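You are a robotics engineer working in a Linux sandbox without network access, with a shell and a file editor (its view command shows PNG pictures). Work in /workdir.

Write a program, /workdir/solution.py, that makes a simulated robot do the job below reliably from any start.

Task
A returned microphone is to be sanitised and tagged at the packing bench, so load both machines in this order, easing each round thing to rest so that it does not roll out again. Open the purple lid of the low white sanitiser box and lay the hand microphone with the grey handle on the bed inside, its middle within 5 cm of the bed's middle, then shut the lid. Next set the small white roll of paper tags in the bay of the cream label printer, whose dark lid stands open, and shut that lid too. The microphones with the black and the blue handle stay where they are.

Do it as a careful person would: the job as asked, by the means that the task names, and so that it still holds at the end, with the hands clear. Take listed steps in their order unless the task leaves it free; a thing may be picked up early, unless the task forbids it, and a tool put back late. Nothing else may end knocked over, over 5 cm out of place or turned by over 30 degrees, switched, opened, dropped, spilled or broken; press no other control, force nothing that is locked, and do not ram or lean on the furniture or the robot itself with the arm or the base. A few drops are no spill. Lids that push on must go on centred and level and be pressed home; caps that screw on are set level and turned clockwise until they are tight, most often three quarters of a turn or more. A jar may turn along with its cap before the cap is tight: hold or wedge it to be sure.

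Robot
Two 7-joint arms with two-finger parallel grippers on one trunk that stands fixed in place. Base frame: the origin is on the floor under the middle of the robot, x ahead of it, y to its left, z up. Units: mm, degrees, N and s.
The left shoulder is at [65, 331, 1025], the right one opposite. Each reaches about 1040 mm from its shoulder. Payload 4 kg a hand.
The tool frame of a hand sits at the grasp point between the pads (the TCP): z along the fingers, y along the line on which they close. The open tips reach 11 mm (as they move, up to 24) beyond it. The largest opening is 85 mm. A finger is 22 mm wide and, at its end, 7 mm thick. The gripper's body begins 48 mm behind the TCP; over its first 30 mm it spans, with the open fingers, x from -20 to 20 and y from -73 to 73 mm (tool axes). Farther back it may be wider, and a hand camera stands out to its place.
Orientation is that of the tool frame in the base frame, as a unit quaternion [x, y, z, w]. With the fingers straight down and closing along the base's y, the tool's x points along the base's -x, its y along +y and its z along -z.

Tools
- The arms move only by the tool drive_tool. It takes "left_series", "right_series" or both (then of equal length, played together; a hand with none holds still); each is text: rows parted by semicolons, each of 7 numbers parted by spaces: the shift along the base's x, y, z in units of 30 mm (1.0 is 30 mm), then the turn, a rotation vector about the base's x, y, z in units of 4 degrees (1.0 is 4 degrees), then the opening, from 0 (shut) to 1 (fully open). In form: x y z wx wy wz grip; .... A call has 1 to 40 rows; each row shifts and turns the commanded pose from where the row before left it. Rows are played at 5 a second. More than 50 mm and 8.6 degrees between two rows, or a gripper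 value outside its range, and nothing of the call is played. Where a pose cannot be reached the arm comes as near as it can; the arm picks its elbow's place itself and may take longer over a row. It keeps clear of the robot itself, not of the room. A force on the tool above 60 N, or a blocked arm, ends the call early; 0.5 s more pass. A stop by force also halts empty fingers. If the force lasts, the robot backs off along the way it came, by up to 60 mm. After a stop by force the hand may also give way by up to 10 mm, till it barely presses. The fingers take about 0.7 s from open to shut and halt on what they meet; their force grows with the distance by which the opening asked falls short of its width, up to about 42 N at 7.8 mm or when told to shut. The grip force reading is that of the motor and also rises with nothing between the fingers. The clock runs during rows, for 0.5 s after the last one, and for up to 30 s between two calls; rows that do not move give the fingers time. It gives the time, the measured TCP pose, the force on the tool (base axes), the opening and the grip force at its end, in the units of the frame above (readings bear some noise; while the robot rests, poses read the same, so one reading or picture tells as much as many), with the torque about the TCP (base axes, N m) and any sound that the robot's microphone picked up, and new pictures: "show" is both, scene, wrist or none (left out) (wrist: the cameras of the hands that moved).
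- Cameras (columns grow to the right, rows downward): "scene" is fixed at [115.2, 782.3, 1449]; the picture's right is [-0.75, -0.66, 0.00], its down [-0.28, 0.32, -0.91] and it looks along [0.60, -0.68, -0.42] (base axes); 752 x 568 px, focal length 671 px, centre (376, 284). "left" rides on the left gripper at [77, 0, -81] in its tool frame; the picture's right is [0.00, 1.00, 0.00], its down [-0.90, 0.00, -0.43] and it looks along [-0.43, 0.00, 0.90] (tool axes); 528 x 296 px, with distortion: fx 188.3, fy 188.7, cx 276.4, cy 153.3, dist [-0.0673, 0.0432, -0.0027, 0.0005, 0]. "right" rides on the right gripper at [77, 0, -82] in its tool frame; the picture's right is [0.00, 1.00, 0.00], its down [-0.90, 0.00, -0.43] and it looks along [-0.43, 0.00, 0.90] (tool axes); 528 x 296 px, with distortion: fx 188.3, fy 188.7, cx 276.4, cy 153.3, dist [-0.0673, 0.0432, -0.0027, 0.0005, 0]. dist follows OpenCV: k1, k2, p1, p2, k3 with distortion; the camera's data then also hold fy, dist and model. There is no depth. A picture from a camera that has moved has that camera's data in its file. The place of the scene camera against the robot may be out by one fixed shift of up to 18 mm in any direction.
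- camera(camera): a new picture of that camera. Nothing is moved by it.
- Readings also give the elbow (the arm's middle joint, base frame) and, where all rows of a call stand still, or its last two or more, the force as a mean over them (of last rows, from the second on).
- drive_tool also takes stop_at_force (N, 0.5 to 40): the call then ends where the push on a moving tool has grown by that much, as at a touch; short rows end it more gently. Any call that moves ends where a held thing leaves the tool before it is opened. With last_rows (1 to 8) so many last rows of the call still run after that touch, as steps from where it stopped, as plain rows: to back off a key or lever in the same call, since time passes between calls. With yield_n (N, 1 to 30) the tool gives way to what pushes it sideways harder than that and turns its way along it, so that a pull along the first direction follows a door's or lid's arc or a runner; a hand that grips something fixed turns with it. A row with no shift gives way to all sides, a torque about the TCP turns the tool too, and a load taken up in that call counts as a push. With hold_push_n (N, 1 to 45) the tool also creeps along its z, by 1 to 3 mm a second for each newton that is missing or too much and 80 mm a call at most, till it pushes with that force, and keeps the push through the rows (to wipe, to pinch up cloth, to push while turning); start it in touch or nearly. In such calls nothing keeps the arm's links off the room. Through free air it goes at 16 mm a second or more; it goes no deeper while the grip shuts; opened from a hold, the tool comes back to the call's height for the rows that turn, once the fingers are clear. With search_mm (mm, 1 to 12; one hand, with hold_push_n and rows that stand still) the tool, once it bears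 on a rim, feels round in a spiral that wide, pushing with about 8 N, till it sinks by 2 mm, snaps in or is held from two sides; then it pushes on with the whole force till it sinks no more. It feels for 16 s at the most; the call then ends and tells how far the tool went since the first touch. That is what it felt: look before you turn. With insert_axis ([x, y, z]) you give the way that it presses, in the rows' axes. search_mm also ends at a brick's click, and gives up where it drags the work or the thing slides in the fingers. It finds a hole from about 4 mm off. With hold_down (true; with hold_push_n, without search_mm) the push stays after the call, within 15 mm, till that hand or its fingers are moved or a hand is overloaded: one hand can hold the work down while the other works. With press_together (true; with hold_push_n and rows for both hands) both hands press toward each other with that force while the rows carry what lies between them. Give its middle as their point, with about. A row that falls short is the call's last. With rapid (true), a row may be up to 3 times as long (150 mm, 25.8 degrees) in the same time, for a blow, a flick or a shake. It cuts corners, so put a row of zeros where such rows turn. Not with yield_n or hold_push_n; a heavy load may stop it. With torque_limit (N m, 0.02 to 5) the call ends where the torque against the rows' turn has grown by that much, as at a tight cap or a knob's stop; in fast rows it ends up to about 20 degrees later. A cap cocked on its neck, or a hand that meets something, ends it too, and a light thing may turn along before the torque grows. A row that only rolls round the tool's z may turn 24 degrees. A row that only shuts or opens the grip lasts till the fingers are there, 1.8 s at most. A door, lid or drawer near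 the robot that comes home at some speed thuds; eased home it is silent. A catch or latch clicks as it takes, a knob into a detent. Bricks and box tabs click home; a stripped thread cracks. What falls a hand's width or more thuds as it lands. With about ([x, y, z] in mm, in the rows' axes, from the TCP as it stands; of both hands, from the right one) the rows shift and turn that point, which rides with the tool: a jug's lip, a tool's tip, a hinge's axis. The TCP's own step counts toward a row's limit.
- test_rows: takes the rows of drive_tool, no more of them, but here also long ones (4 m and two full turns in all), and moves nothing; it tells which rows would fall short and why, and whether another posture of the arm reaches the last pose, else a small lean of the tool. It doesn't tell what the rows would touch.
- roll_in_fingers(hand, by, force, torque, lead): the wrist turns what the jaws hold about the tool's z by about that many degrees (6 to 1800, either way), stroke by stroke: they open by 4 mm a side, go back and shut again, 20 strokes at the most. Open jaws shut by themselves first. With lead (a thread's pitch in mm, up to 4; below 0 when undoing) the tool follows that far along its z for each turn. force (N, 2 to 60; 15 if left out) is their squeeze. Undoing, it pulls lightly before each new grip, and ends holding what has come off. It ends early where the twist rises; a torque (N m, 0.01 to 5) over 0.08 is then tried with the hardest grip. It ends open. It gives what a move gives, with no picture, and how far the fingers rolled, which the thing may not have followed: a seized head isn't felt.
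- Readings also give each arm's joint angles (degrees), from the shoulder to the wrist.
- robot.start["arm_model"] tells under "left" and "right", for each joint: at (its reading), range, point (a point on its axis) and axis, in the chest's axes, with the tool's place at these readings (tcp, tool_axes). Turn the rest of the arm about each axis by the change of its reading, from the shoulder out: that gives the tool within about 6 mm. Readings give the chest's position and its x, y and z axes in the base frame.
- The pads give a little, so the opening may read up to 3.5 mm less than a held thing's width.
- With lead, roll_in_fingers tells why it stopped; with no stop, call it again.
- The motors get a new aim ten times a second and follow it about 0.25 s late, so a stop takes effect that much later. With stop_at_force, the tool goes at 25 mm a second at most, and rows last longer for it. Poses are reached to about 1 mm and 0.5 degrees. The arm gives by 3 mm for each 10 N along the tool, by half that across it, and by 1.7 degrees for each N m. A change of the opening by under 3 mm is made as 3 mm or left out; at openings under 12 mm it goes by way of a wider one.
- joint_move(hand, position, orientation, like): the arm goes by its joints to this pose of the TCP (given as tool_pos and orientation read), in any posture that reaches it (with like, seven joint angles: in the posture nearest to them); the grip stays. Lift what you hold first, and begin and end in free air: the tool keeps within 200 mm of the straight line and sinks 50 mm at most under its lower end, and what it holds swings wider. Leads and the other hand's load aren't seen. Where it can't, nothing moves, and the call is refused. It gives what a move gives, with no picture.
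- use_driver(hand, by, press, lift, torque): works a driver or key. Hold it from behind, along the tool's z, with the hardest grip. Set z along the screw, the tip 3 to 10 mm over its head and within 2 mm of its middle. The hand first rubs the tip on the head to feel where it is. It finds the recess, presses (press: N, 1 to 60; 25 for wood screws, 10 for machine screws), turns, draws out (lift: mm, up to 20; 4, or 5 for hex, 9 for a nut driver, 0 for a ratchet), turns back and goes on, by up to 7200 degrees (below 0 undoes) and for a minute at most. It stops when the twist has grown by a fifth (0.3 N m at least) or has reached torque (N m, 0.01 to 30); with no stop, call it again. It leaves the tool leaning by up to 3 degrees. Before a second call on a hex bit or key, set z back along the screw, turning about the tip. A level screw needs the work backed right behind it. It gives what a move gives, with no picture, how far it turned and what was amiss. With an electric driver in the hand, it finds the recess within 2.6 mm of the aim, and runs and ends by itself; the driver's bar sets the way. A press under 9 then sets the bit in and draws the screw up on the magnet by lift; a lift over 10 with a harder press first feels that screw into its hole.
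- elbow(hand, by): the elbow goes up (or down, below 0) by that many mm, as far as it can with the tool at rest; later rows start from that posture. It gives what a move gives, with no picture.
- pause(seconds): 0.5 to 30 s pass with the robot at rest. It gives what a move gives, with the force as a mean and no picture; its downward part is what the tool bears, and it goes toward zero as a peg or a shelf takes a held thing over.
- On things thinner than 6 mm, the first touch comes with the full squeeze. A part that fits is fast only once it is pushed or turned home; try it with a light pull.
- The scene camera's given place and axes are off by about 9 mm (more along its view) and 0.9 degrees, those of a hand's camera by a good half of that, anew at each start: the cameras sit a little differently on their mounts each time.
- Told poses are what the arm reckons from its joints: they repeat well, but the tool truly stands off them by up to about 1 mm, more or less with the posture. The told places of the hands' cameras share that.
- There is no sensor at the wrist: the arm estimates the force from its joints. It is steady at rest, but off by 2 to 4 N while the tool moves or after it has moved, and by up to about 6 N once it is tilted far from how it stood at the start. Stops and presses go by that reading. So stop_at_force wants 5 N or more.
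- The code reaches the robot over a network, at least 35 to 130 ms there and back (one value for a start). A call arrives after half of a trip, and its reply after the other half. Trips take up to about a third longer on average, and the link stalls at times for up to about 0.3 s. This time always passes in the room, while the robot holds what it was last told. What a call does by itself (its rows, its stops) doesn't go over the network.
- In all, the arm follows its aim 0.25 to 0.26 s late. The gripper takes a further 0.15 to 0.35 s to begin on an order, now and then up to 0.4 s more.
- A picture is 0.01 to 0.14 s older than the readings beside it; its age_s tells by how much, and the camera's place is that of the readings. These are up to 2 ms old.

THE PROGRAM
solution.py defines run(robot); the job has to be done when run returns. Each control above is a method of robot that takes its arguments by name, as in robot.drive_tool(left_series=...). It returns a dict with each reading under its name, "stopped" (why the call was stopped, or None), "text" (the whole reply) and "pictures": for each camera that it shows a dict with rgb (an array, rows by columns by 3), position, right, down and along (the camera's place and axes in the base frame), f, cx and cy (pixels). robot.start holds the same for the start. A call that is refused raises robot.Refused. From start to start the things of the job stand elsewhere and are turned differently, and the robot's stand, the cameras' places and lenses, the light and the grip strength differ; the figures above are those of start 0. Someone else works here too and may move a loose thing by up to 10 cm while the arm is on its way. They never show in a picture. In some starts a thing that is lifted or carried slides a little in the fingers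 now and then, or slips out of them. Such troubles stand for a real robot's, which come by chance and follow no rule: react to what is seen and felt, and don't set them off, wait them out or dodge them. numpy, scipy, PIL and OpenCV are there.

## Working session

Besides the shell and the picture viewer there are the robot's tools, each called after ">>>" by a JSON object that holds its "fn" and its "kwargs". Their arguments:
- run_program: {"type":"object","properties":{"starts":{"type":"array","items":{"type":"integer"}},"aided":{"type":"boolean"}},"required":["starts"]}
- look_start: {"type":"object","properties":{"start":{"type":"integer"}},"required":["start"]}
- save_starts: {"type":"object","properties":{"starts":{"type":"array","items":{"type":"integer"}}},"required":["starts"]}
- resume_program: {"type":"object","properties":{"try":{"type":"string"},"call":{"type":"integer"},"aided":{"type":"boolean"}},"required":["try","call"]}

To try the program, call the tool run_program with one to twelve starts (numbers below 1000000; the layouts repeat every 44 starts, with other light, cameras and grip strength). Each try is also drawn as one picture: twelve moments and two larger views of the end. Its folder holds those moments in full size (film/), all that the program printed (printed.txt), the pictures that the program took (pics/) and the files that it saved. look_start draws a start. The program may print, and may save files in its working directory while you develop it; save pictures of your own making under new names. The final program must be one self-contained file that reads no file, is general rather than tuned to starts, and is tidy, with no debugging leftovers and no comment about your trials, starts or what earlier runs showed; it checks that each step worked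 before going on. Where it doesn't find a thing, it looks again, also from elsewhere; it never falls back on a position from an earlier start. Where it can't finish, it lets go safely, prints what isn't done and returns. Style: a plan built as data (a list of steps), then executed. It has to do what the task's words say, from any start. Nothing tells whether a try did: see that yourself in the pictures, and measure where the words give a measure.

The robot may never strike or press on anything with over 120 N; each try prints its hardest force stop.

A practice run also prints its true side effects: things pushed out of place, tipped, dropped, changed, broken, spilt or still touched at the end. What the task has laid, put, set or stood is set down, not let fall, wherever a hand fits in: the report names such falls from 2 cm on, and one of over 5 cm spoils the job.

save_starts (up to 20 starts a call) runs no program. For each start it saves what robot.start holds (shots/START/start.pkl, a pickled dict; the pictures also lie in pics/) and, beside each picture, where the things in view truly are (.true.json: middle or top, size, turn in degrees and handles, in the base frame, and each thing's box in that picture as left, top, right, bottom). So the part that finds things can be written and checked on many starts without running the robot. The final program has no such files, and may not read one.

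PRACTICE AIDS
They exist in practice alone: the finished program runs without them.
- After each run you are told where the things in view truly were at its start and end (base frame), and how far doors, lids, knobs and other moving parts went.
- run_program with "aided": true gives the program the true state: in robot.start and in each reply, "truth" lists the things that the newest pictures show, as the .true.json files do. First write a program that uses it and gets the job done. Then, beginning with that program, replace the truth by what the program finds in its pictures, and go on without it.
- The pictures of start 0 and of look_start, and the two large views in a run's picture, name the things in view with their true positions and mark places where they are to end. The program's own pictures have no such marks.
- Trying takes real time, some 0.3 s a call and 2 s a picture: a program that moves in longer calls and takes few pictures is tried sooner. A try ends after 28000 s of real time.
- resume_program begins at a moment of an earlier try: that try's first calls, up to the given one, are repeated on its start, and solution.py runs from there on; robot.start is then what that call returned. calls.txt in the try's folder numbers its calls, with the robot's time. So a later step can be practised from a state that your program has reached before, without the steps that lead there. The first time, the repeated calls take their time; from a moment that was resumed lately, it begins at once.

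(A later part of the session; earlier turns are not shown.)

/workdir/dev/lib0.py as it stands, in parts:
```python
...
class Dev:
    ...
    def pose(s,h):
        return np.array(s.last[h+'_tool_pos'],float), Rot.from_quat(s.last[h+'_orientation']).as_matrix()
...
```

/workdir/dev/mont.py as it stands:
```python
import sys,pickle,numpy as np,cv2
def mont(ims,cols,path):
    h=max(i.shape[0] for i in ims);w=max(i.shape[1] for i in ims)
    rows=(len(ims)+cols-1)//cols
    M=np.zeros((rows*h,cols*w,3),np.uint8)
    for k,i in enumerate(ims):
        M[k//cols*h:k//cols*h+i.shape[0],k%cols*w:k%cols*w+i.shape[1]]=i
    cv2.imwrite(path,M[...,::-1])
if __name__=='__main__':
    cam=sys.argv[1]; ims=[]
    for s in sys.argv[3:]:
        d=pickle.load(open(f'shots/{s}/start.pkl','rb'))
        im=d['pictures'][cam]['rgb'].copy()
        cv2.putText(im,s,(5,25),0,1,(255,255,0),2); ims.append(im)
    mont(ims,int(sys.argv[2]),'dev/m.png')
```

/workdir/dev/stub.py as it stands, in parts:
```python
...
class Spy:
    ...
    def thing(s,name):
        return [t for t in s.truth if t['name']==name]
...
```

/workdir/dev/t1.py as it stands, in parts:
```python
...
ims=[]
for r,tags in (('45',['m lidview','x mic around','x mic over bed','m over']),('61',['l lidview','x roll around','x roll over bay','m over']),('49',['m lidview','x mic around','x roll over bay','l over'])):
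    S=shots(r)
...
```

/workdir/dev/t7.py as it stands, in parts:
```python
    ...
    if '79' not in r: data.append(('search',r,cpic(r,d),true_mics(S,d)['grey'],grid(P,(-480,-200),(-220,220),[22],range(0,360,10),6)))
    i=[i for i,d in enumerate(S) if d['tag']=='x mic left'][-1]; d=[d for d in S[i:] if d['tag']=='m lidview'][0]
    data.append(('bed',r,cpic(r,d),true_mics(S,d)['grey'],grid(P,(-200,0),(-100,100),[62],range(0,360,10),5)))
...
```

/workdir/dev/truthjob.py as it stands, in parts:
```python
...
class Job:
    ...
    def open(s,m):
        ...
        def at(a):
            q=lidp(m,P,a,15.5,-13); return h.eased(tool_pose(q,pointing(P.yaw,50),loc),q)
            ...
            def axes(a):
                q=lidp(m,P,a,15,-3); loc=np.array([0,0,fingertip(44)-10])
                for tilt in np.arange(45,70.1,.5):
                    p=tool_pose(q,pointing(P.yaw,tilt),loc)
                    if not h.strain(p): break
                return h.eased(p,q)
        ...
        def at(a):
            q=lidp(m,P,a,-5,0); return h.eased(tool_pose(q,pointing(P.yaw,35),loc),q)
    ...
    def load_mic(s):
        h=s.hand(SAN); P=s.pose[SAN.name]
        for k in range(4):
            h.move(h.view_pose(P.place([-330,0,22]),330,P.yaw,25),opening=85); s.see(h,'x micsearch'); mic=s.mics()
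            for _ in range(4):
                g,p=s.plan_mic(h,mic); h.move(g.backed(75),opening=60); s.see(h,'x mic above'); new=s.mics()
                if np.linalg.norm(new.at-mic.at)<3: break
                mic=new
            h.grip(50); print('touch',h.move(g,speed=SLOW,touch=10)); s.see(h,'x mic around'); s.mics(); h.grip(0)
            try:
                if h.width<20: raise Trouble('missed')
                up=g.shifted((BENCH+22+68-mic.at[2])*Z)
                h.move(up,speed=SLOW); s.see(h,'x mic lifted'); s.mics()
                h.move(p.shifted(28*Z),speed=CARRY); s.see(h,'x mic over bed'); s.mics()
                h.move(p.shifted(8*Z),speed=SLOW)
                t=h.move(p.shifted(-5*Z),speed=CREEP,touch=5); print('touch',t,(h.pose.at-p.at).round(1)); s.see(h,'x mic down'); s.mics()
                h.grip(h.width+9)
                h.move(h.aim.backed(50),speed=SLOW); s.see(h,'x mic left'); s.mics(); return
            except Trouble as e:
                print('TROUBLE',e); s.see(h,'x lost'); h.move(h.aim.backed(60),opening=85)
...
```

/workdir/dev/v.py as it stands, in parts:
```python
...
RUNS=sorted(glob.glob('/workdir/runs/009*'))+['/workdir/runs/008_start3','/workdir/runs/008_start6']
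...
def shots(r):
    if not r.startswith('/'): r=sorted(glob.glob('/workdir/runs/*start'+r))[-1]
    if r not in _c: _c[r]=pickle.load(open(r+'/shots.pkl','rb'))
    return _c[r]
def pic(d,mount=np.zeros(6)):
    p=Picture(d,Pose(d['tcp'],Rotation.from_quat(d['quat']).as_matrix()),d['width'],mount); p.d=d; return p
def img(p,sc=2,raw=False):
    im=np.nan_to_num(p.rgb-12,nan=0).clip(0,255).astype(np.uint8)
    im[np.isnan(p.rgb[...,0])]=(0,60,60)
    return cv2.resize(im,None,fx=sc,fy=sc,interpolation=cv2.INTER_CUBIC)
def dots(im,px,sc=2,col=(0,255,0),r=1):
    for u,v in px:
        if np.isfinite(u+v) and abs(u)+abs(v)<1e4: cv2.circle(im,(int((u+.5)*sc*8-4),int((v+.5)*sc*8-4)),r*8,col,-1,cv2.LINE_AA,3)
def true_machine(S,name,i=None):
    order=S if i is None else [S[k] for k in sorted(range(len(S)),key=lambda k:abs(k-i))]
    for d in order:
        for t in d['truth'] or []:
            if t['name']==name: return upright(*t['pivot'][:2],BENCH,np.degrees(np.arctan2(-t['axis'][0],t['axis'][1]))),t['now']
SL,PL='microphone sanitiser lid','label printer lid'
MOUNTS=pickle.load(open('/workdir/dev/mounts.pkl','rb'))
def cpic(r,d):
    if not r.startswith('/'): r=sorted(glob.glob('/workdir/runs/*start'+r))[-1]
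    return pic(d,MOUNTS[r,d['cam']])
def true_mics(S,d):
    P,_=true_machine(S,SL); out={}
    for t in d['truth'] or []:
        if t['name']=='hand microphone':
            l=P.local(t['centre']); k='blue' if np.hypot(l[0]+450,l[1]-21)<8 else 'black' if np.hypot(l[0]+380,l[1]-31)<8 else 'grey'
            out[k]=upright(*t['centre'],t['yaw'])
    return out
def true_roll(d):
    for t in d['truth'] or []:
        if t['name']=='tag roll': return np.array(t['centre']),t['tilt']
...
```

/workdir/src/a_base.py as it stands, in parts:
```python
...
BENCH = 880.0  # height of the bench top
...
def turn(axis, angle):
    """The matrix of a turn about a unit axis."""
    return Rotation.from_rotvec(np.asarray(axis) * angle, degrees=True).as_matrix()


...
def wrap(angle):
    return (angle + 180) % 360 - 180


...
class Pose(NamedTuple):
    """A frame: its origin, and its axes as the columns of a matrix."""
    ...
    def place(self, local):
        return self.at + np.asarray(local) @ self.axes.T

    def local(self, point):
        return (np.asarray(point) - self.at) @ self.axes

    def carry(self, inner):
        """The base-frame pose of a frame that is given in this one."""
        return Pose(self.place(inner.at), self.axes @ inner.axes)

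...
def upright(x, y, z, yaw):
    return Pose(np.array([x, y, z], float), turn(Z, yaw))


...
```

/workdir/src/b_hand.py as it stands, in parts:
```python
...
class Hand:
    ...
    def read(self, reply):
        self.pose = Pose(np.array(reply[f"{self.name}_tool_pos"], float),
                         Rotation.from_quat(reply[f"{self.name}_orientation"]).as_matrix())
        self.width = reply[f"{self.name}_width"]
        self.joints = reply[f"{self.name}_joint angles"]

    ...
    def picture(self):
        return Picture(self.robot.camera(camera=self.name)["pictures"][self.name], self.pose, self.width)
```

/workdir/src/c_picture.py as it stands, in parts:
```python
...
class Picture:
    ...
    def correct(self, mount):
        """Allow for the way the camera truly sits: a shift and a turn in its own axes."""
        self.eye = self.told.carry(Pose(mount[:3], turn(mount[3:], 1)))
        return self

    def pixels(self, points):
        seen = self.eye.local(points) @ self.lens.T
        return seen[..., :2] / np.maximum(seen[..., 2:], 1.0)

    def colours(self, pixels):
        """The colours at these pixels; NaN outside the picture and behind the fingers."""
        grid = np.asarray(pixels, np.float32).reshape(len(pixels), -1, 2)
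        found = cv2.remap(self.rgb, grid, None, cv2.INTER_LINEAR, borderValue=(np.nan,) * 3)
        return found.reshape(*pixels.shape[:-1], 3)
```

```bash
cd /workdir; python3 - <<'E'
s=open('src/d_fit.py').read()
s=s.replace("PATCH = 1.0\n","").replace(" * PATCH","").replace("np.array([[1, 1, 1], [4, 0, -4], [-2, 4, -2]]).T / 3","np.array([[1, 1, 1], [8, 0, -8], [-4, 8, -4]]).T / 6")
s=s.replace('''    spread says how far each value may be off.  Gives the values and, for each part,
    the share of its outline that an edge bears out.
    """''','''    spread says how far each value may be off.
    """''')
open('src/d_fit.py','w').write(s)
E
cat > src/e_models.py <<'E'


# -------------------------------------------------------- models of the things

DARK = (0.6, 0.6, 0.6, 0.0)
PALE = (0.0, -0.4, -0.9, 0.0)
PURPLE = (0.55, 0.8, 0.0, 0.0)
GREEN = (0.8, 0.25, 0.55, 0.0)
GREY = (0.55, 0.0, -0.55, 1.0)
WHITE = (0.0, -0.3, -0.7, 0.4)
BROWN = (0.0, 0.5, 0.9, 0.0)


def places(frame, xs, ys, heights, yaws, step):
    """A grid of rows x, y, z, yaw over a patch that is given in a level frame."""
    grid = np.array(np.meshgrid(np.arange(*xs, step), np.arange(*ys, step), heights, yaws), float).reshape(4, -1).T
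    return np.column_stack([frame.place(grid[:, :3]), grid[:, 3] + frame.yaw])


@dataclass(frozen=True, eq=False)
class Machine:
    """A box with a hinged lid.  Its frame lies on the bench under the hinge, x away from its front."""
    name: str
    body: list  # the deck and what is on it
    lid: list  # shell and tab, about the hinge
    hinge: float  # height of the hinge
    depth: float  # of the lid, from the hinge to its front face
    height: float  # of the lid
    seat: np.ndarray  # middle of the place where the load rests
    found_at: float  # the lid's angle before the job

    def lid_frame(self, pose, angle):
        return pose.carry(Pose(self.hinge * Z, turn(Y, angle)))

    def lid_point(self, pose, angle, out, up):
        """A point that rides with the lid, given from the middle of its upper front edge."""
        return self.lid_frame(pose, angle).place([-self.depth - out, 0, self.height + up])

    def parts(self, pose, angle):
        frame = self.lid_frame(pose, angle)
        return [part.posed(pose) for part in self.body] + [part.posed(frame) for part in self.lid]

    def shape(self, values):
        x, y, yaw, angle = values[:4]
        return self.parts(upright(x, y, BENCH, yaw), angle)

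    def spot(self, picture, rows, angle):
        """The likeliest x, y, yaw and lid angle among the places, and how well the picture bears them out."""
        found = []
        for _, (x, y, _, yaw) in scan(picture, self.parts(upright(0, 0, 0, 0), angle), rows, 8, 4):
            values = fit(self.shape, [x, y, yaw, angle], [10, 10, 5, 2], [picture], (5, 3, 2))
            found.append((support(self.shape(values), picture).mean(), values))
        return max(found, key=lambda entry: entry[0])

    def measure(self, picture, values):
        """Refine a known place and find the lid's angle afresh; with the support for deck and lid."""
        found = []
        for angle in range(0, 101, 10):
            trial = fit(self.shape, [*values[:3], angle], [3, 3, 1, 8], [picture], (10, 6, 3, 2))
            shares = support(self.shape(trial), picture)
            found.append((min(np.median(shares[:-2]), shares[-2]), shares[-2:].sum(), trial))
        return max(found, key=lambda entry: entry[1])[::2]


SANITISER = Machine(
    "sanitiser",
    body=[block((-209.5, 8.5), (-138.5, 138.5), (37.7, 39), PALE),
          block((-189.7, -169), (12.4, 67), (40, 42), DARK),  # display
          block((-183, -163), (-82.5, -57), (40, 43.7), PURPLE),  # start key
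          block((-190, -159.5), (99.5, 118.5), (40, 44.5), DARK)],  # power switch
    lid=[block((-119.5, -1), (-123.7, 123.7), (-1.8, 59.4), PURPLE),
         block((-140, -120), (-21.5, 21.5), (57, 59.2), DARK)],
    hinge=44, depth=120, height=60, seat=np.array([-60.0, 0, 40]), found_at=0)

PRINTER = Machine(
    "printer",
    body=[block((-209.7, 7.5), (-78.8, 78.8), (57.8, 58.5), PALE),
          block((-153.7, -135), (-30, 30), (60, 60.5), DARK),  # display
          block((-187, -169), (-34, -6), (60, 62.8), GREEN),  # print key
          block((-184.3, -154.3), (44.5, 64.5), (60, 62.5), DARK),  # power switch
          block((-89.3, -10), (-39.6, 39.6), (60, 66.3), DARK)],  # bay
    lid=[block((-98.8, -1.3), (-54.1, 54.1), (-2, 40.3), DARK),
         block((-118.3, -99.8), (-21.4, 21.4), (35.3, 40.5), DARK)],
    hinge=64, depth=100, height=41, seat=np.array([-50.0, 0, 62]), found_at=100)
E
cat > dev/t8.py <<'E'
exec(open('dev/v.py').read())
np.set_printoptions(precision=1)
for r in RUNS:
    S=shots(r); out=[]
    for m,n in((SANITISER,SL),(PRINTER,PL)):
        P,a=true_machine(S,n,0)
        for d in S[:2]:
            p=pic(d); t=time.time()
            rows=places(upright(0,0,BENCH,0),(0,1300),(-1300,1300),[0],range(-48,49,6),10)
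            rows=rows[np.abs(np.hypot(rows[:,0],rows[:,1])-900)<300]; rows[:,3]+=np.degrees(np.arctan2(rows[:,1],rows[:,0]))
            rows=rows[~np.isnan(p.colours(p.pixels(rows[None,:,:3].reshape(-1,17,3)))[...,0]).ravel()] if 0 else rows
            s,v=m.spot(p,rows,m.found_at); e=v-[*P.at[:2],P.yaw,a]
            out.append(f"{m.name[0]}{d['cam'][0]} {s:.2f} "+(str(e.round().astype(int).tolist()) if np.abs(e).max()<40 else 'XX'))
    print(r[-7:],len(rows),'%.1f'%(time.time()-t),' | '.join(out),flush=True)
E
python3 dev/t8.py
```

```text
start45 289357 7.4 sl 0.93 [-4, 8, 0, 1] | sr 0.71 [-18, -14, 0, -1] | pl 0.94 [3, 3, 1, 0] | pr 0.85 [-15, -1, 0, 3]
start48 289357 8.8 sl 0.92 [-2, 4, 0, 0] | sr 0.86 [12, 7, -1, 1] | pl 0.37 XX | pr 0.80 [10, 14, 0, 1]
start49 289357 8.0 sl 0.36 XX | sr 0.36 XX | pl 0.99 [0, 1, 0, 3] | pr 0.40 XX
start52 289357 8.4 sl 0.42 XX | sr 0.36 XX | pl 0.88 [3, -7, 0, 5] | pr 0.38 XX
start56 289357 9.3 sl 0.90 [1, 13, 0, 1] | sr 0.39 XX | pl 0.96 [2, 9, 0, 0] | pr 0.98 [-7, 1, 0, 0]
start61 289357 9.7 sl 0.92 [-9, 6, 0, 0] | sr 0.97 [-5, 0, -1, 1] | pl 0.39 XX | pr 0.64 [-8, 1, 0, 1]
start77 289357 9.2 sl 0.95 [0, -6, 0, 0] | sr 0.75 [-4, -15, -1, -1] | pl 1.00 [-2, -1, 0, 0] | pr 0.97 [-6, -7, 0, 3]
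start79 289357 9.6 sl 0.94 [1, 4, 0, -1] | sr 0.71 [-6, 11, 0, 1] | pl 0.89 [-1, 17, 0, 0] | pr 0.94 [1, 10, 0, -1]
_start3 289357 8.6 sl 0.88 [11, -5, -1, 0] | sr 0.77 [13, -7, -1, 2] | pl 0.35 XX | pr 0.55 [8, -16, 0, 1]
_start6 289357 8.6 sl 0.88 [4, -4, -1, 0] | sr 0.43 XX | pl 0.92 [-1, 7, -1, 3] | pr 0.97 [-11, 2, 1, 3]
```

```bash
cd /workdir; cat > dev/t9.py <<'E'
exec(open('dev/v.py').read())
np.set_printoptions(precision=1)
rng=np.random.default_rng(0); E=[]
for r in RUNS[:8]:
    S=shots(r)
    for m,n in((SANITISER,SL),(PRINTER,PL)):
        ii=[i for i,d in enumerate(S) if d['tag']==n[0]+' lidview']; P,a=true_machine(S,n,ii[0]); tr=np.array([*P.at[:2],P.yaw,a])
        ps=[pic(d) for d in S[ii[0]:ii[0]+3]]
        s,v=m.spot(ps[0],places(upright(*(tr[:2]+rng.normal(0,12,2)),BENCH,tr[2]+rng.normal(0,2)),(-120,121),(-120,121),[0],range(-24,25,6),10),m.found_at)
        def shape(v):
            for p in ps: p.correct(v[4:])
            return m.shape(v)
        w=fit(shape,[*v,0,0,0,0,0,0],np.array([10,10,3,3,3,3,6,.3,.3,.3]),ps,(14,10,6,4,3,2)); mo=w[4:]
        line=f"{r[-7:]} {n[0]} {s:.2f} {v-tr} cal {w[:4]-tr} dm {mo-MOUNTS[r,S[ii[0]]['cam']]} sup {min(support(shape(w),p).mean() for p in ps):.2f}"
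        for i in ii:
            P,a=true_machine(S,n,i); t=time.time(); s,u=m.measure(pic(S[i],mo),w); e=u-[*P.at[:2],P.yaw,a]; E.append(e)
            line+=f" | {a:.0f}:{e[3]:.1f} {s:.2f}"
        print(line,flush=True)
E=np.array(E); print(E.mean(0),E.std(0),np.abs(E).max(0),time.time()-t)
E
python3 dev/t9.py
```

```text
start45 m 0.60 [-6.1  4.3  0.4  0.9] cal [-1.6 -1.  -0.1  0. ] dm [ 0.2  1.2 -0.6  0.   0.1  0.1] sup 0.79 | -0:-0.2 0.93 | 97:-38.8 0.46 | 97:-55.5 0.22 | 47:0.1 0.76 | -0:-0.0 1.00
start45 l 0.72 [-6.7  1.2  0.4  3.2] cal [-0.9  1.6  0.5  0.5] dm [-0.6 -0.5 -0.2 -0.2  0.  -0.5] sup 0.98 | 100:1.4 1.00 | 100:1.4 0.94 | 43:-0.1 0.92 | -0:-0.1 0.98
start48 m 0.65 [10.5 -1.  -0.3  0.5] cal [ 0.7 -0.4  0.3 -0.4] dm [-0.8  0.4  0.1  0.2  0.2 -0.3] sup 0.65 | -0:-0.4 0.79 | 97:-56.2 0.07 | 97:-56.1 0.09 | 45:0.0 0.84 | -0:0.0 0.92
start48 l 0.79 [11.9 -2.1 -0.4  0.3] cal [ 1.   0.4  0.4 -0.2] dm [ 0.  -0.3 -0.3 -0.1  0.1 -0.5] sup 0.97 | 100:0.6 0.94 | 100:1.1 0.92 | 46:0.1 0.88 | -0:-0.0 1.00
start49 m 0.83 [-2.4  1.1 -0.  -0.3] cal [0.2 0.1 0.2 0.1] dm [-0.1 -0.   0.1  0.1  0.1 -0.2] sup 0.82 | -0:0.0 0.96 | 97:-55.7 0.09 | 97:-55.7 0.13 | 48:0.1 0.87 | -0:-0.0 1.00
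start49 l 0.89 [-2.   0.3 -0.2  2.8] cal [ 1.1 -1.  -0.5 -0.3] dm [ 1.2 -0.1 -0.2  0.  -0.2  0.4] sup 0.97 | 100:0.9 1.00 | 100:0.1 0.92 | 46:0.3 0.78 | -0:0.4 0.98
start52 m 0.61 [ 3.8  3.7 -0.  -1.7] cal [0.6 1.7 0.5 0.1] dm [ 0.3 -0.2 -0.3  0.3 -0.1 -0.5] sup 0.77 | -0:0.1 1.00 | 97:-55.4 0.18 | 97:-55.1 0.09 | 47:0.2 0.76 | -0:0.1 1.00
start52 l 0.76 [3.9 2.6 0.2 2.8] cal [ 0.7  1.6  0.5 -0.3] dm [ 0.2  0.3 -0.4  0.3 -0.  -0.5] sup 0.96 | 100:0.5 0.98 | 100:1.0 0.94 | 46:-0.0 0.88 | -0:0.1 0.98
start56 m 0.71 [-2.8  5.9  0.1  0.4] cal [-0.8  0.6  0.3 -0.1] dm [-0.   0.5 -0.3  0.  -0.  -0.2] sup 0.83 | -0:-0.2 1.00 | 96:-54.6 0.16 | 97:-54.7 0.18 | 44:0.1 0.85 | -0:-0.1 0.96
start56 l 0.85 [-7.2  3.  -0.2 -0.5] cal [ 0.3  2.3  0.8 -0.2] dm [-0.1 -0.2  0.2 -0.  -0.1 -0.8] sup 0.95 | 100:0.3 1.00 | 100:1.5 0.96 | 44:-0.2 0.94 | -0:-0.3 0.98
start61 m 0.75 [-0.9  4.1 -0.6  0.6] cal [ 1.4  0.   0.3 -0.3] dm [ 0.  -0.6  0.3  0.  -0.1 -0.2] sup 0.78 | -0:-0.3 0.85 | 97:-55.7 0.04 | 97:-55.9 0.07 | 44:0.1 0.82 | -0:-0.2 0.86
start61 l 0.87 [-0.8  3.6 -0.5  0.5] cal [0.8 0.7 0.9 0.2] dm [ 1.1 -0.1 -0.1  0.  -0.2 -0.8] sup 0.98 | 100:0.9 1.00 | 100:0.7 0.87 | 45:0.2 0.86 | -0:-0.0 1.00
start77 m 0.67 [ 1.  -3.4 -0.3 -1.3] cal [-1.3  0.2 -0.  -0. ] dm [-0.3  0.3 -1.1 -0.1  0.  -0. ] sup 0.82 | -0:-0.1 0.97 | 97:-38.0 0.46 | 97:-77.0 0.27 | 46:0.2 0.87 | -0:-0.0 0.96
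start77 l 0.82 [-2.1 -4.5 -0.1  2. ] cal [ 0.7 -0.1  0.1 -0. ] dm [ 0.3  0.1 -0.   0.1 -0.  -0.1] sup 0.96 | 100:0.5 1.00 | 100:0.9 0.98 | 42:-0.2 0.75 | -0:0.2 0.98
start79 m 0.55 [ 5.2  5.7  0.3 -1.8] cal [-0.1  0.2  0.1 -0. ] dm [-0.2 -0.5 -0.3 -0.1  0.1 -0.1] sup 0.75 | -0:-0.1 1.00 | 97:-0.1 0.98 | 97:-0.4 0.95 | 46:0.2 0.82 | -0:-0.0 0.98
start79 l 0.75 [-2.3  5.1  0.4  0.2] cal [-0.9  0.9 -0.   0.5] dm [-1.9 -0.4 -0.2 -0.2  0.2 -0.1] sup 0.93 | 100:1.0 0.98 | 100:1.1 0.87 | 42:-0.1 0.90 | -0:0.2 0.98
[  0.1   0.5   0.3 -10.4] [ 0.9  1.   0.3 22. ] [ 1.6  2.4  1.  77. ] 0.585425615310669
```

```bash
cd /workdir; cat >> dev/v.py <<'E'
def overlay(p,parts,sc=2):
    im=img(p,sc); o=Outline(parts,p.pixels,4); px,off,st=o.edges(p,parts,2); good=(abs(off)<1.2)&(st>.05)
    dots(im,px[good],sc,(0,255,0)); dots(im,px[~good],sc,(255,0,0)); return im
E
cat > dev/t10.py <<'E'
exec(open('dev/v.py').read())
ims=[]; np.set_printoptions(precision=2)
for r in ('45','48'):
    S=shots(r); m=SANITISER
    ii=[i for i,d in enumerate(S) if d['tag']=='m lidview']; i=ii[2]; P,a=true_machine(S,SL,i); tr=np.array([*P.at[:2],P.yaw,a]); p=cpic(r,S[i])
    s,u=m.measure(p,tr)
    for v in(tr,u): ims.append(overlay(p,m.shape(v))[:,200:900]); print(support(m.shape(v),p))
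mont(ims,2,'dev/m.png')
E
python3 dev/t10.py
```

```text
[1.   1.   1.   0.   0.95 0.  ]
[1.   1.   1.   0.   0.2  0.88]
[1.   1.   0.67 0.   0.95 0.  ]
[1.   1.   0.67 0.   0.07 0.88]
```

View /workdir/dev/m.png

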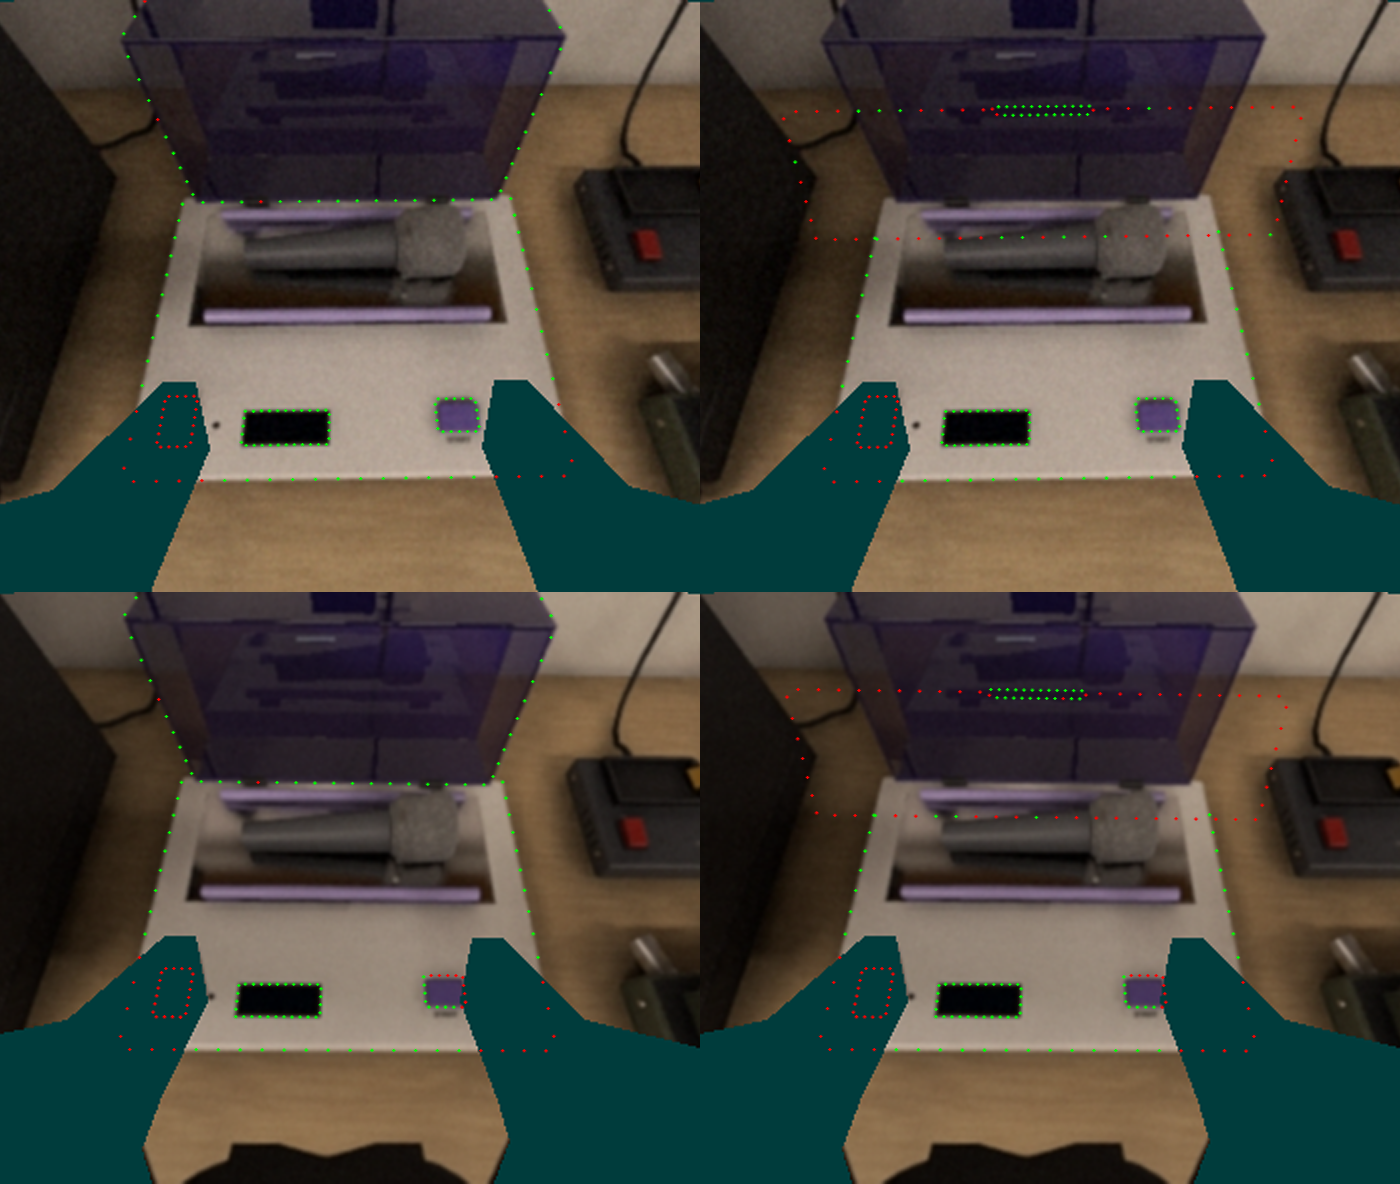

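```bash
cd /workdir; python3 - <<'E'
s=open('src/e_models.py').read()
s=s.replace("""            found.append((min(np.median(shares[:-2]), shares[-2]), shares[-2:].sum(), trial))
        return max(found, key=lambda entry: entry[1])[::2]
""","""            found.append((min(np.median(shares[:-2]), shares[-2]), trial))
        return max(found, key=lambda entry: entry[0])
""")
open('src/e_models.py','w').write(s)
E
cat > dev/geo2.py <<'E'
exec(open('dev/v.py').read())
np.set_printoptions(precision=2)
lay=Pose(np.zeros(3),turn(Y,90))
def MIC(g): return [turned([(g[0],g[1]),(31,g[2])],GREY).posed(lay),turned([(30,g[3]),(g[4],g[5]),(g[6],g[5]),(g[7],g[8])],GREY).posed(lay)]
g0=np.array([-78,9.5,15.5,16,38,22,73,80,16.]); R=[]
for r in RUNS:
    S=shots(r); P,_=true_machine(S,SL)
    j=[i for i,d in enumerate(S) if d['tag']=='x mic around'][0]; m=true_mics(S,S[j])['grey']
    ps=[cpic(r,d) for d in S[:j+1] if d['tag'] in('x micsearch','x mic above','x mic around','m view ') and 'grey' in true_mics(S,d) and np.linalg.norm(true_mics(S,d)['grey'].at-m.at)<1.5 and d['tag'][0]=='x']
    def shape(v): return [q.posed(m.carry(Pose(v[:3],turn(v[3:6],1)))) for q in MIC(v[6:])]
    v=fit(shape,[0]*6+list(g0),np.array([.5,3,.3,.01,2,3]+[3]*9),ps,(8,5,3,2,2)); R.append(v); print(len(ps),v)
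print(np.median(R,0),np.std(R,0))
def ROLL(g): return [turned([(-15,g[0]),(g[1],g[0])],WHITE),turned([(g[1],g[2])],WHITE),turned([(g[1],g[3])],BROWN),turned([(g[1],g[4])],-np.array(BROWN))]
R=[];ims=[]
for r in RUNS[:9]:
    S=shots(r); j=[i for i,d in enumerate(S) if d['tag']=='x roll around'][0]; c=true_roll(S[j-1])[0]; m=upright(*c,0)
    ps=[cpic(r,d) for d in S[:j+1] if d['tag'] in('x rollsearch','x roll above','x roll around') and np.linalg.norm(true_roll(d)[0]-c)<1.5]
    def shape(v): return [q.posed(m.carry(Pose(v[:3],turn(v[3:6],1)))) for q in ROLL(v[6:])]
    v=fit(shape,[0]*6+[31,15,31,12,9],np.array([3,3,.3,.01,.01,.01,3,.1,3,3,3]),ps,(8,5,3,2,2)); R.append(v); print(len(ps),v,[support(shape(v),p).round(1).tolist() for p in ps])
    if len(ims)<9:
      for p in ps[-3:]:
        u,w=p.pixels(c).astype(int); im=overlay(p,shape(v),3); ims.append(im[max(w*3-200,0):w*3+200,max(u*3-200,0):u*3+200])
print(np.median(R,0),np.std(R,0)); mont(ims[:9],5,'dev/m.png')
E
python3 dev/geo2.py
```

```text
3 [  0.    -2.13  -0.    -0.    -4.    -0.51 -78.09  10.05  15.84  18.36  37.58  22.26  70.89  77.5   13.78]
3 [  0.51   0.82  -0.11  -0.    -2.81  -0.09 -74.7   10.3   15.91  16.24  38.8   22.66  72.81  76.75  15.14]
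3 [  0.04  -0.38  -0.31   0.    -5.    -0.11 -77.25  10.54  15.75  17.74  38.56  22.12  71.73  75.66  16.12]
3 [ -0.01   1.74  -0.27   0.    -2.45  -0.16 -76.85  10.22  16.13  17.59  42.03  22.92  65.2   79.36  15.82]
3 [  0.11  -0.42  -0.26  -0.    -5.13  -0.18 -77.78  10.52  15.72  18.78  41.96  22.1   70.75  77.94  15.25]
3 [  0.29   0.64  -0.28   0.    -4.02  -0.4  -76.25  10.54  15.75  16.55  37.34  22.51  72.    74.8   19.08]
3 [  0.17  -0.07  -0.21   0.    -2.18   0.   -77.1    8.9   15.45  17.53  34.74  22.67  68.85  75.23  17.21]
3 [ -0.38  -0.86  -0.22   0.    -4.    -0.39 -75.28   9.92  15.39  16.73  36.44  22.59  70.21  76.59  16.9 ]
3 [  0.02   1.19  -0.05  -0.    -2.63   0.28 -78.76  10.06  15.97  17.27  39.17  22.75  71.3   76.74  14.44]
3 [ -0.19  -1.3   -0.06   0.    -3.67  -0.36 -79.81   9.41  15.65  16.16  36.15  22.67  69.99  77.17  16.43]
[  0.03  -0.23  -0.21   0.    -3.83  -0.17 -77.17  10.14  15.75  17.4   38.07  22.62  70.82  76.74  15.97] [0.23 1.13 0.1  0.   0.99 0.22 1.46 0.51 0.21 0.83 2.25 0.26 2.02 1.28 1.44]
3 [-0.49 -1.1  -0.19  0.    0.   -0.   31.   14.98 30.58 11.86  8.92] [[0.0, 1.0, 1.0, 0.8], [0.0, 1.0, 1.0, 1.0], [0.0, 0.6, 1.0, 1.0]]
2 [ 0.05 -0.32 -0.13  0.    0.    0.   31.   14.99 30.53 11.9   8.73] [[0.0, 1.0, 1.0, 1.0], [0.0, 1.0, 1.0, 1.0]]
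3 [ 0.3  -0.11 -0.35  0.   -0.    0.   30.82 14.96 30.55 11.94  8.86] [[0.1, 1.0, 1.0, 1.0], [0.0, 1.0, 1.0, 1.0], [0.6, 0.7, 1.0, 1.0]]
3 [-0.09  0.04 -0.82 -0.    0.    0.   30.89 14.91 30.58 11.98  8.91] [[0.0, 1.0, 1.0, 0.8], [0.0, 1.0, 1.0, 1.0], [1.0, 0.7, 1.0, 1.0]]
3 [ 0.31 -0.07 -0.86 -0.    0.    0.   30.97 14.9  30.53 11.93  8.88] [[0.2, 1.0, 1.0, 1.0], [1.0, 0.8, 1.0, 1.0], [0.0, 0.6, 1.0, 1.0]]
3 [ 0.84 -0.28 -0.14 -0.    0.   -0.   30.53 14.99 30.55 11.9   8.86] [[0.0, 1.0, 1.0, 0.8], [0.0, 1.0, 1.0, 1.0], [0.8, 0.8, 1.0, 1.0]]
3 [ 0.59 -0.37 -0.24  0.    0.   -0.   30.69 14.97 30.37 11.89  8.9 ] [[0.0, 1.0, 1.0, 1.0], [0.2, 0.9, 1.0, 1.0], [0.0, 0.6, 1.0, 1.0]]
3 [-0.3  -0.64 -0.97 -0.    0.   -0.   31.   14.89 30.76 11.94  8.99] [[0.4, 1.0, 1.0, 0.8], [0.9, 0.9, 1.0, 1.0], [0.0, 0.6, 1.0, 1.0]]
3 [-1.11 -0.93 -0.8   0.    0.   -0.   29.5  14.91 30.51 11.92  8.86] [[0.6, 0.8, 1.0, 1.0], [0.0, 1.0, 1.0, 1.0], [0.0, 0.8, 1.0, 1.0]]
[ 0.05 -0.32 -0.35  0.    0.   -0.   30.89 14.96 30.55 11.92  8.88] [0.56 0.37 0.33 0.   0.   0.   0.46 0.04 0.1  0.03 0.07]
```

View /workdir/dev/m.png

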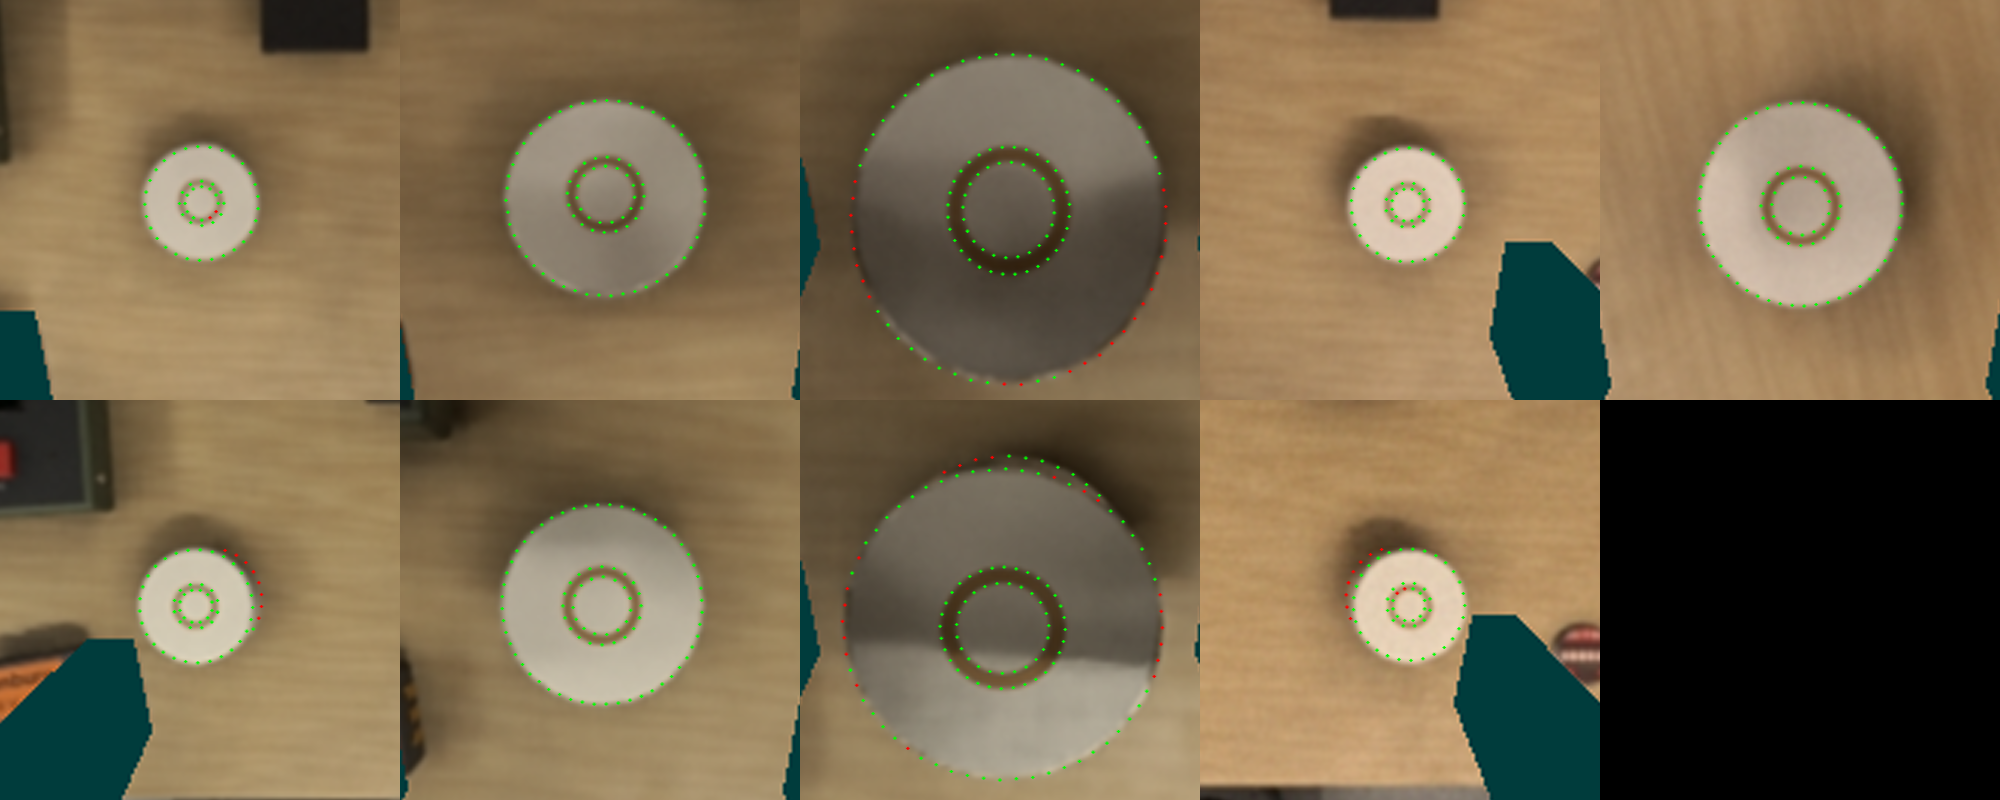

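```bash
cd /workdir; python3 - <<'E'
s=open('src/e_models.py').read()
s=s.replace("WHITE = (0.0, -0.3, -0.7, 0.4)\n","")
s+='''

@dataclass(frozen=True, eq=False)
class Thing:
    """A loose thing.  Its frame is at its middle and level when it lies flat."""
    name: str
    parts: list
    rest: float  # height of its middle over what it lies on
    yaws: range  # the ways in which it can lie that look different
    wobble: tuple  # how far it may be turned about its own axes, from a first guess
    is_wanted: Callable  # tells it from its like, given a picture and a pose

    def settle(self, picture, guess, shift, level=False):
        """The pose near a guess that fits the picture best, and the support for it."""
        def posed(values):
            return guess.carry(Pose(values[:3], turn(values[3:], 1)))

        def shape(values):
            pose = posed(values)
            return [part.posed(pose) for part in self.parts]

        spread = np.array([shift, shift, shift, *self.wobble], float)
        if level:
            spread[2:5] = 0.01
        reach = np.clip(shift * picture.lens[0, 0] / np.linalg.norm(guess.at - picture.eye.at), 4, 20).round()
        values = fit(shape, np.zeros(6), spread, [picture], (reach, reach // 2 + 2, 3, 2))
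        return support(shape(values), picture).min(), posed(values)

    def sight(self, picture, frame, xs, ys, heights):
        """Its pose if it lies in that patch, on something at one of the heights; else None."""
        found = []
        for _, row in scan(picture, self.parts[:2], places(frame, xs, ys, np.add(heights, self.rest), self.yaws, 6), 6):
            share, pose = self.settle(picture, upright(*row), 8)
            if abs(pose.at[2] - BENCH - self.rest) < 12:
                flat = self.settle(picture, upright(*pose.at[:2], BENCH + self.rest, pose.yaw), 6, level=True)
                share, pose = flat if flat[0] > share - 0.15 else (share, pose)
            found.append((share, pose))
        return found


def has_grey_handle(picture, pose):
    """The grey handle is nearly as light as the head and of the same hue."""
    spots = [[[x, y, 8] for x in np.linspace(*span, 6) for y in (-4, 0, 4)] for span in ((-55, 15), (48, 66))]
    handle, head = np.nanmedian(np.log(picture.colours(picture.pixels(pose.place(spots)))), axis=1)
    return (handle - head) @ TONES


LYING = Pose(np.zeros(3), turn(Y, 86.2))
MICROPHONE = Thing(
    "grey microphone",
    parts=[turned([(-77.2, 10.1), (31, 15.7)], GREY).posed(LYING),
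           turned([(30, 17.4), (38, 22.6), (70.8, 22.6), (76.7, 16)], GREY).posed(LYING)],
    rest=22, yaws=range(0, 360, 10), wobble=(0.01, 2, 8), is_wanted=has_grey_handle)

ROLL = Thing(
    "tag roll",
    parts=[turned([(15, 30.6)], GREY), turned([(15, 11.9)], BROWN), turned([(15, 8.9)], -np.array(BROWN))],
    rest=15, yaws=range(1), wobble=(5, 5, 0.01), is_wanted=lambda picture, pose: True)
'''
s=s.replace("self.parts[:2], places","self.parts[:2 if len(self.parts)==2 else 1], places")
open('src/e_models.py','w').write(s)
E
cat > dev/t11.py <<'E'
exec(open('dev/v.py').read())
import warnings; warnings.simplefilter('ignore')
np.set_printoptions(precision=2)
I=lambda v:' '.join('%.1f'%x for x in v)
for r in RUNS:
    S=shots(r); P,_=true_machine(S,SL); loaded=False; out=[]
    for d in S:
        t=d['tag']; T=true_mics(S,d); loaded|=t=='x mic left'
        if 'grey' not in T: continue
        m=T['grey']; p=cpic(r,d); t0=time.time()
        if t=='x micsearch': c=MICROPHONE.sight(p,P,(-480,-200),(-250,250),[0])
        elif t=='x mic above': c=MICROPHONE.sight(p,upright(*m.at[:2]+[2,3],BENCH,7),(-110,110),(-110,110),[0])
        elif t=='m lidview' and loaded and true_machine([d],SL)[1]>20: c=MICROPHONE.sight(p,P,(-200,0),(-100,100),[40])
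        elif t in('x mic around','x mic lifted','x mic over bed'): c=[MICROPHONE.settle(p,upright(*m.at+[3,-3,4],m.yaw+2),8)]
        else: continue
        ok=[(s,q) for s,q in c if np.linalg.norm(q.at-m.at)<14 and abs(wrap(q.yaw-m.yaw))<15]; bad=[s for s,q in c if min(np.linalg.norm(q.at-k.at)+abs(wrap(q.yaw-k.yaw)) for k in T.values())>20]
        if ok:
            s,q=max(ok,key=lambda e:e[0]); out.append(f"{t[2:].replace('mic ','')[:6]} {s:.2f}/{max(bad+[0]):.1f} [{I(m.local(q.at))} {wrap(q.yaw-m.yaw):.0f} {np.degrees(q.axes[2,0]):.0f}] {has_grey_handle(p,q)[:2]}")
        else: out.append(t+' MISS')
    print(r[-7:],'\n   '.join(' | '.join(out[i:i+3]) for i in range(0,len(out),3)),flush=True)
E
python3 dev/t11.py
```

```text
start45 micsea 0.85/0.7 [0.2 -1.3 -0.0 0 -0] [-0.11 -0.07] | above 0.70/0.4 [-1.7 -2.7 0.0 -0 0] [-0.12 -0.09] | around 0.84/0.0 [-0.7 -2.0 -0.3 -0 -0] [ 0.07 -0.12]
   lifted 0.67/0.0 [-1.6 -1.1 2.2 -0 4] [ 0.   -0.14] | over b 0.32/0.0 [0.8 1.4 6.0 3 0] [-0.04 -0.07] | lidvie 0.73/0.5 [-0.2 -3.8 2.1 -0 2] [-0.12 -0.08]
   lidvie 0.77/0.6 [0.4 -2.6 -0.5 1 -2] [-0.12 -0.11]Traceback (most recent call last):
  File "/workdir/dev/t11.py", line 10, in <module>
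    m=T['grey']; p=cpic(r,d); t0=time.time()
                   ~~~~^^^^^
  File "<string>", line 30, in cpic
KeyError: ('/workdir/runs/009_start48', 'left')
```

```bash
cd /workdir; sed -i 's/MOUNTS\[r,d\[.cam.\]\])/MOUNTS.get((r,d["cam"]),np.zeros(6)))/' dev/v.py; python3 dev/t11.py | sed -e 's/\[ */[/g'
```

```text
start45 micsea 0.85/0.7 [0.2 -1.3 -0.0 0 -0] [-0.11 -0.07] | above 0.70/0.4 [-1.7 -2.7 0.0 -0 0] [-0.12 -0.09] | around 0.84/0.0 [-0.7 -2.0 -0.3 -0 -0] [0.07 -0.12]
   lifted 0.67/0.0 [-1.6 -1.1 2.2 -0 4] [0.   -0.14] | over b 0.32/0.0 [0.8 1.4 6.0 3 0] [-0.04 -0.07] | lidvie 0.73/0.5 [-0.2 -3.8 2.1 -0 2] [-0.12 -0.08]
   lidvie 0.77/0.6 [0.4 -2.6 -0.5 1 -2] [-0.12 -0.11]
start48 micsea 0.81/0.6 [1.3 0.2 -0.0 0 -0] [-0.11 -0.08] | above 0.88/0.2 [0.8 0.7 -0.0 -0 -0] [-0.09 -0.09] | around 0.65/0.0 [6.1 1.0 3.6 0 -2] [0.31 -0.17]
   lifted 0.62/0.0 [3.7 1.1 5.3 1 2] [0.32 -0.11] | over b 1.00/0.0 [5.5 -0.3 4.9 -0 0] [0.34 -0.07] | lidvie 0.76/0.5 [-0.4 -2.8 0.0 -0 1] [-0.12 -0.1 ]
   lidvie 0.66/0.5 [-0.7 -2.7 -1.0 1 -1] [-0.13 -0.09]
start49 micsea 0.79/0.4 [-0.8 -0.6 0.0 0 -0] [-0.12 -0.09] | above 0.71/0.2 [-0.0 -0.2 0.0 -0 0] [-0.07 -0.1 ] | around 0.68/0.0 [0.5 -0.3 0.5 -0 -1] [0.14 -0.13]
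   micsea 0.92/0.5 [-0.3 -0.8 0.0 0 0] [-0.11 -0.09] | above 0.67/0.2 [-0.0 -0.6 0.0 -0 0] [-0.07 -0.09] | around 0.69/0.0 [0.6 -0.5 1.1 -0 -1] [0.05 -0.1 ]
   lifted 0.22/0.0 [0.5 -0.1 1.2 0 2] [-0.02 -0.1 ] | over b 0.22/0.0 [0.7 -1.1 5.7 -2 3] [-0.08 -0.09] | lidvie 0.87/0.6 [-0.9 -3.8 2.9 -1 3] [-0.12 -0.08]
   lidvie 0.73/0.4 [-0.7 -3.8 2.3 -1 3] [-0.12 -0.1 ]
start52 micsea 0.78/0.5 [2.0 -0.2 0.0 0 -0] [-0.11 -0.08] | above 0.60/0.3 [0.4 2.0 0.0 -0 0] [-0.07 -0.09] | around 0.63/0.0 [0.6 1.7 1.6 -0 -1] [0.08 -0.11]
   lifted 0.38/0.0 [-0.2 1.1 4.8 0 4] [-0.04 -0.09] | over b 0.67/0.0 [0.8 0.8 4.4 -1 1] [-0.06 -0.15] | lidvie 0.86/0.5 [-1.4 -3.8 1.2 -1 3] [-0.12 -0.11]
   lidvie 0.86/0.5 [-1.7 -4.1 2.0 -0 3] [-0.12 -0.1 ]
start56 micsea 0.67/0.5 [0.3 -0.6 0.0 0 -0] [-0.12 -0.08] | above 0.71/0.2 [-0.7 -0.5 0.0 -0 0] [-0.08 -0.1 ] | around 0.74/0.0 [0.1 -0.4 0.5 -0 -1] [0.17 -0.16]
   lifted 0.20/0.0 [-0.3 -0.3 0.7 0 1] [0.13 -0.17] | over b 0.05/0.0 [1.2 0.5 9.3 1 -0] [-0.1 -0.1] | lidvie 0.67/0.6 [-0.3 -4.7 3.2 0 1] [-0.11 -0.1 ]
   lidvie 0.70/0.5 [-0.5 -3.6 0.7 0 1] [-0.11 -0.11]
start61 micsea 0.84/0.5 [-0.8 -0.3 0.0 0 0] [-0.13 -0.08] | above 0.81/0.3 [0.3 0.9 -0.0 -1 0] [-0.15 -0.08] | around 0.40/0.0 [1.4 0.7 0.5 -0 -0] [0.22 -0.09]
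   lifted 0.12/0.0 [2.0 -0.2 0.2 1 -0] [0.23 -0.08] | over b 0.25/0.0 [3.2 -0.7 2.6 -0 -1] [nan nan] | lidvie 0.81/0.5 [-1.2 -5.6 4.2 -2 4] [-0.1  -0.09]
   lidvie 0.63/0.5 [-1.2 -2.4 -0.4 1 -1] [-0.1  -0.11]
start77 micsea 0.81/0.4 [-0.3 1.7 -0.0 -1 0] [-0.06 -0.08] | above 0.86/0.3 [-0.8 0.1 -0.0 -0 0] [0.03 -0.09] | around 0.78/0.0 [-1.1 -0.3 -3.4 0 1] [0.26 -0.14]
   lifted 0.83/0.0 [-0.9 0.2 -3.3 0 1] [0.27 -0.13] | over b 0.56/0.0 [0.7 1.7 4.4 2 0] [-0.13 -0.05] | lidvie 0.83/0.7 [-0.9 2.9 1.3 -1 0] [-0.15 -0.08]
   lidvie 0.75/0.6 [-0.8 3.1 -0.4 -0 -0] [-0.14 -0.08]
start79 micsea 0.92/0.3 [0.4 1.5 0.0 -1 -0] [-0.06 -0.1 ] | above 0.89/0.2 [-8.2 -0.4 -0.0 -0 0] [0.01 -0.09] | above 0.90/0.2 [-0.4 -0.7 -0.0 -0 0] [0.03 -0.08]
   above 0.88/0.4 [-0.3 -0.9 0.0 -0 0] [0.05 -0.09] | around 0.80/0.0 [-0.4 -0.9 -2.4 -0 2] [0.27 -0.13] | lifted 0.84/0.0 [-0.6 -0.5 -1.6 -0 1] [0.27 -0.12]
   over b 0.77/0.0 [-0.5 -1.0 -1.7 1 1] [-0.09 -0.05] | lidvie 0.82/0.5 [-0.6 4.0 2.0 0 2] [-0.14 -0.1 ] | lidvie 0.75/0.5 [-0.1 2.7 -0.2 -0 -0] [-0.13 -0.09]
_start3 micsea 0.84/0.4 [0.1 -0.2 -0.0 -0 0] [-0.12 -0.1 ] | above 0.61/0.2 [-1.3 1.4 0.0 0 0] [-0.13 -0.1 ] | around 0.67/0.0 [0.4 1.2 0.1 0 -1] [-0.28 -0.09]
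   lifted 0.68/0.0 [0.8 1.5 -0.9 0 -0] [-0.39 -0.06] | over b 0.45/0.0 [1.0 1.5 2.5 0 -0] [-0.32 -0.07] | lidvie 0.74/0.5 [-0.2 2.3 0.0 0 0] [-0.15 -0.11]
   lidvie 0.75/0.6 [0.0 2.2 0.1 1 1] [-0.15 -0.09]
_start6 micsea 0.79/0.4 [-1.2 -0.2 -0.0 -0 0] [-0.11 -0.08] | above 0.78/0.3 [0.1 -1.8 0.0 -0 0] [-0.06 -0.08] | around 0.73/0.0 [0.3 -1.2 -1.5 -0 2] [-0.11 -0.07]
   lifted 0.83/0.0 [0.4 -1.0 -2.5 -0 2] [-0.13 -0.07] | over b 0.77/0.0 [1.2 -2.2 0.2 2 1] [-0.15 -0.05] | lidvie 0.67/0.4 [-0.4 4.5 2.8 2 4] [-0.15 -0.1 ]
```

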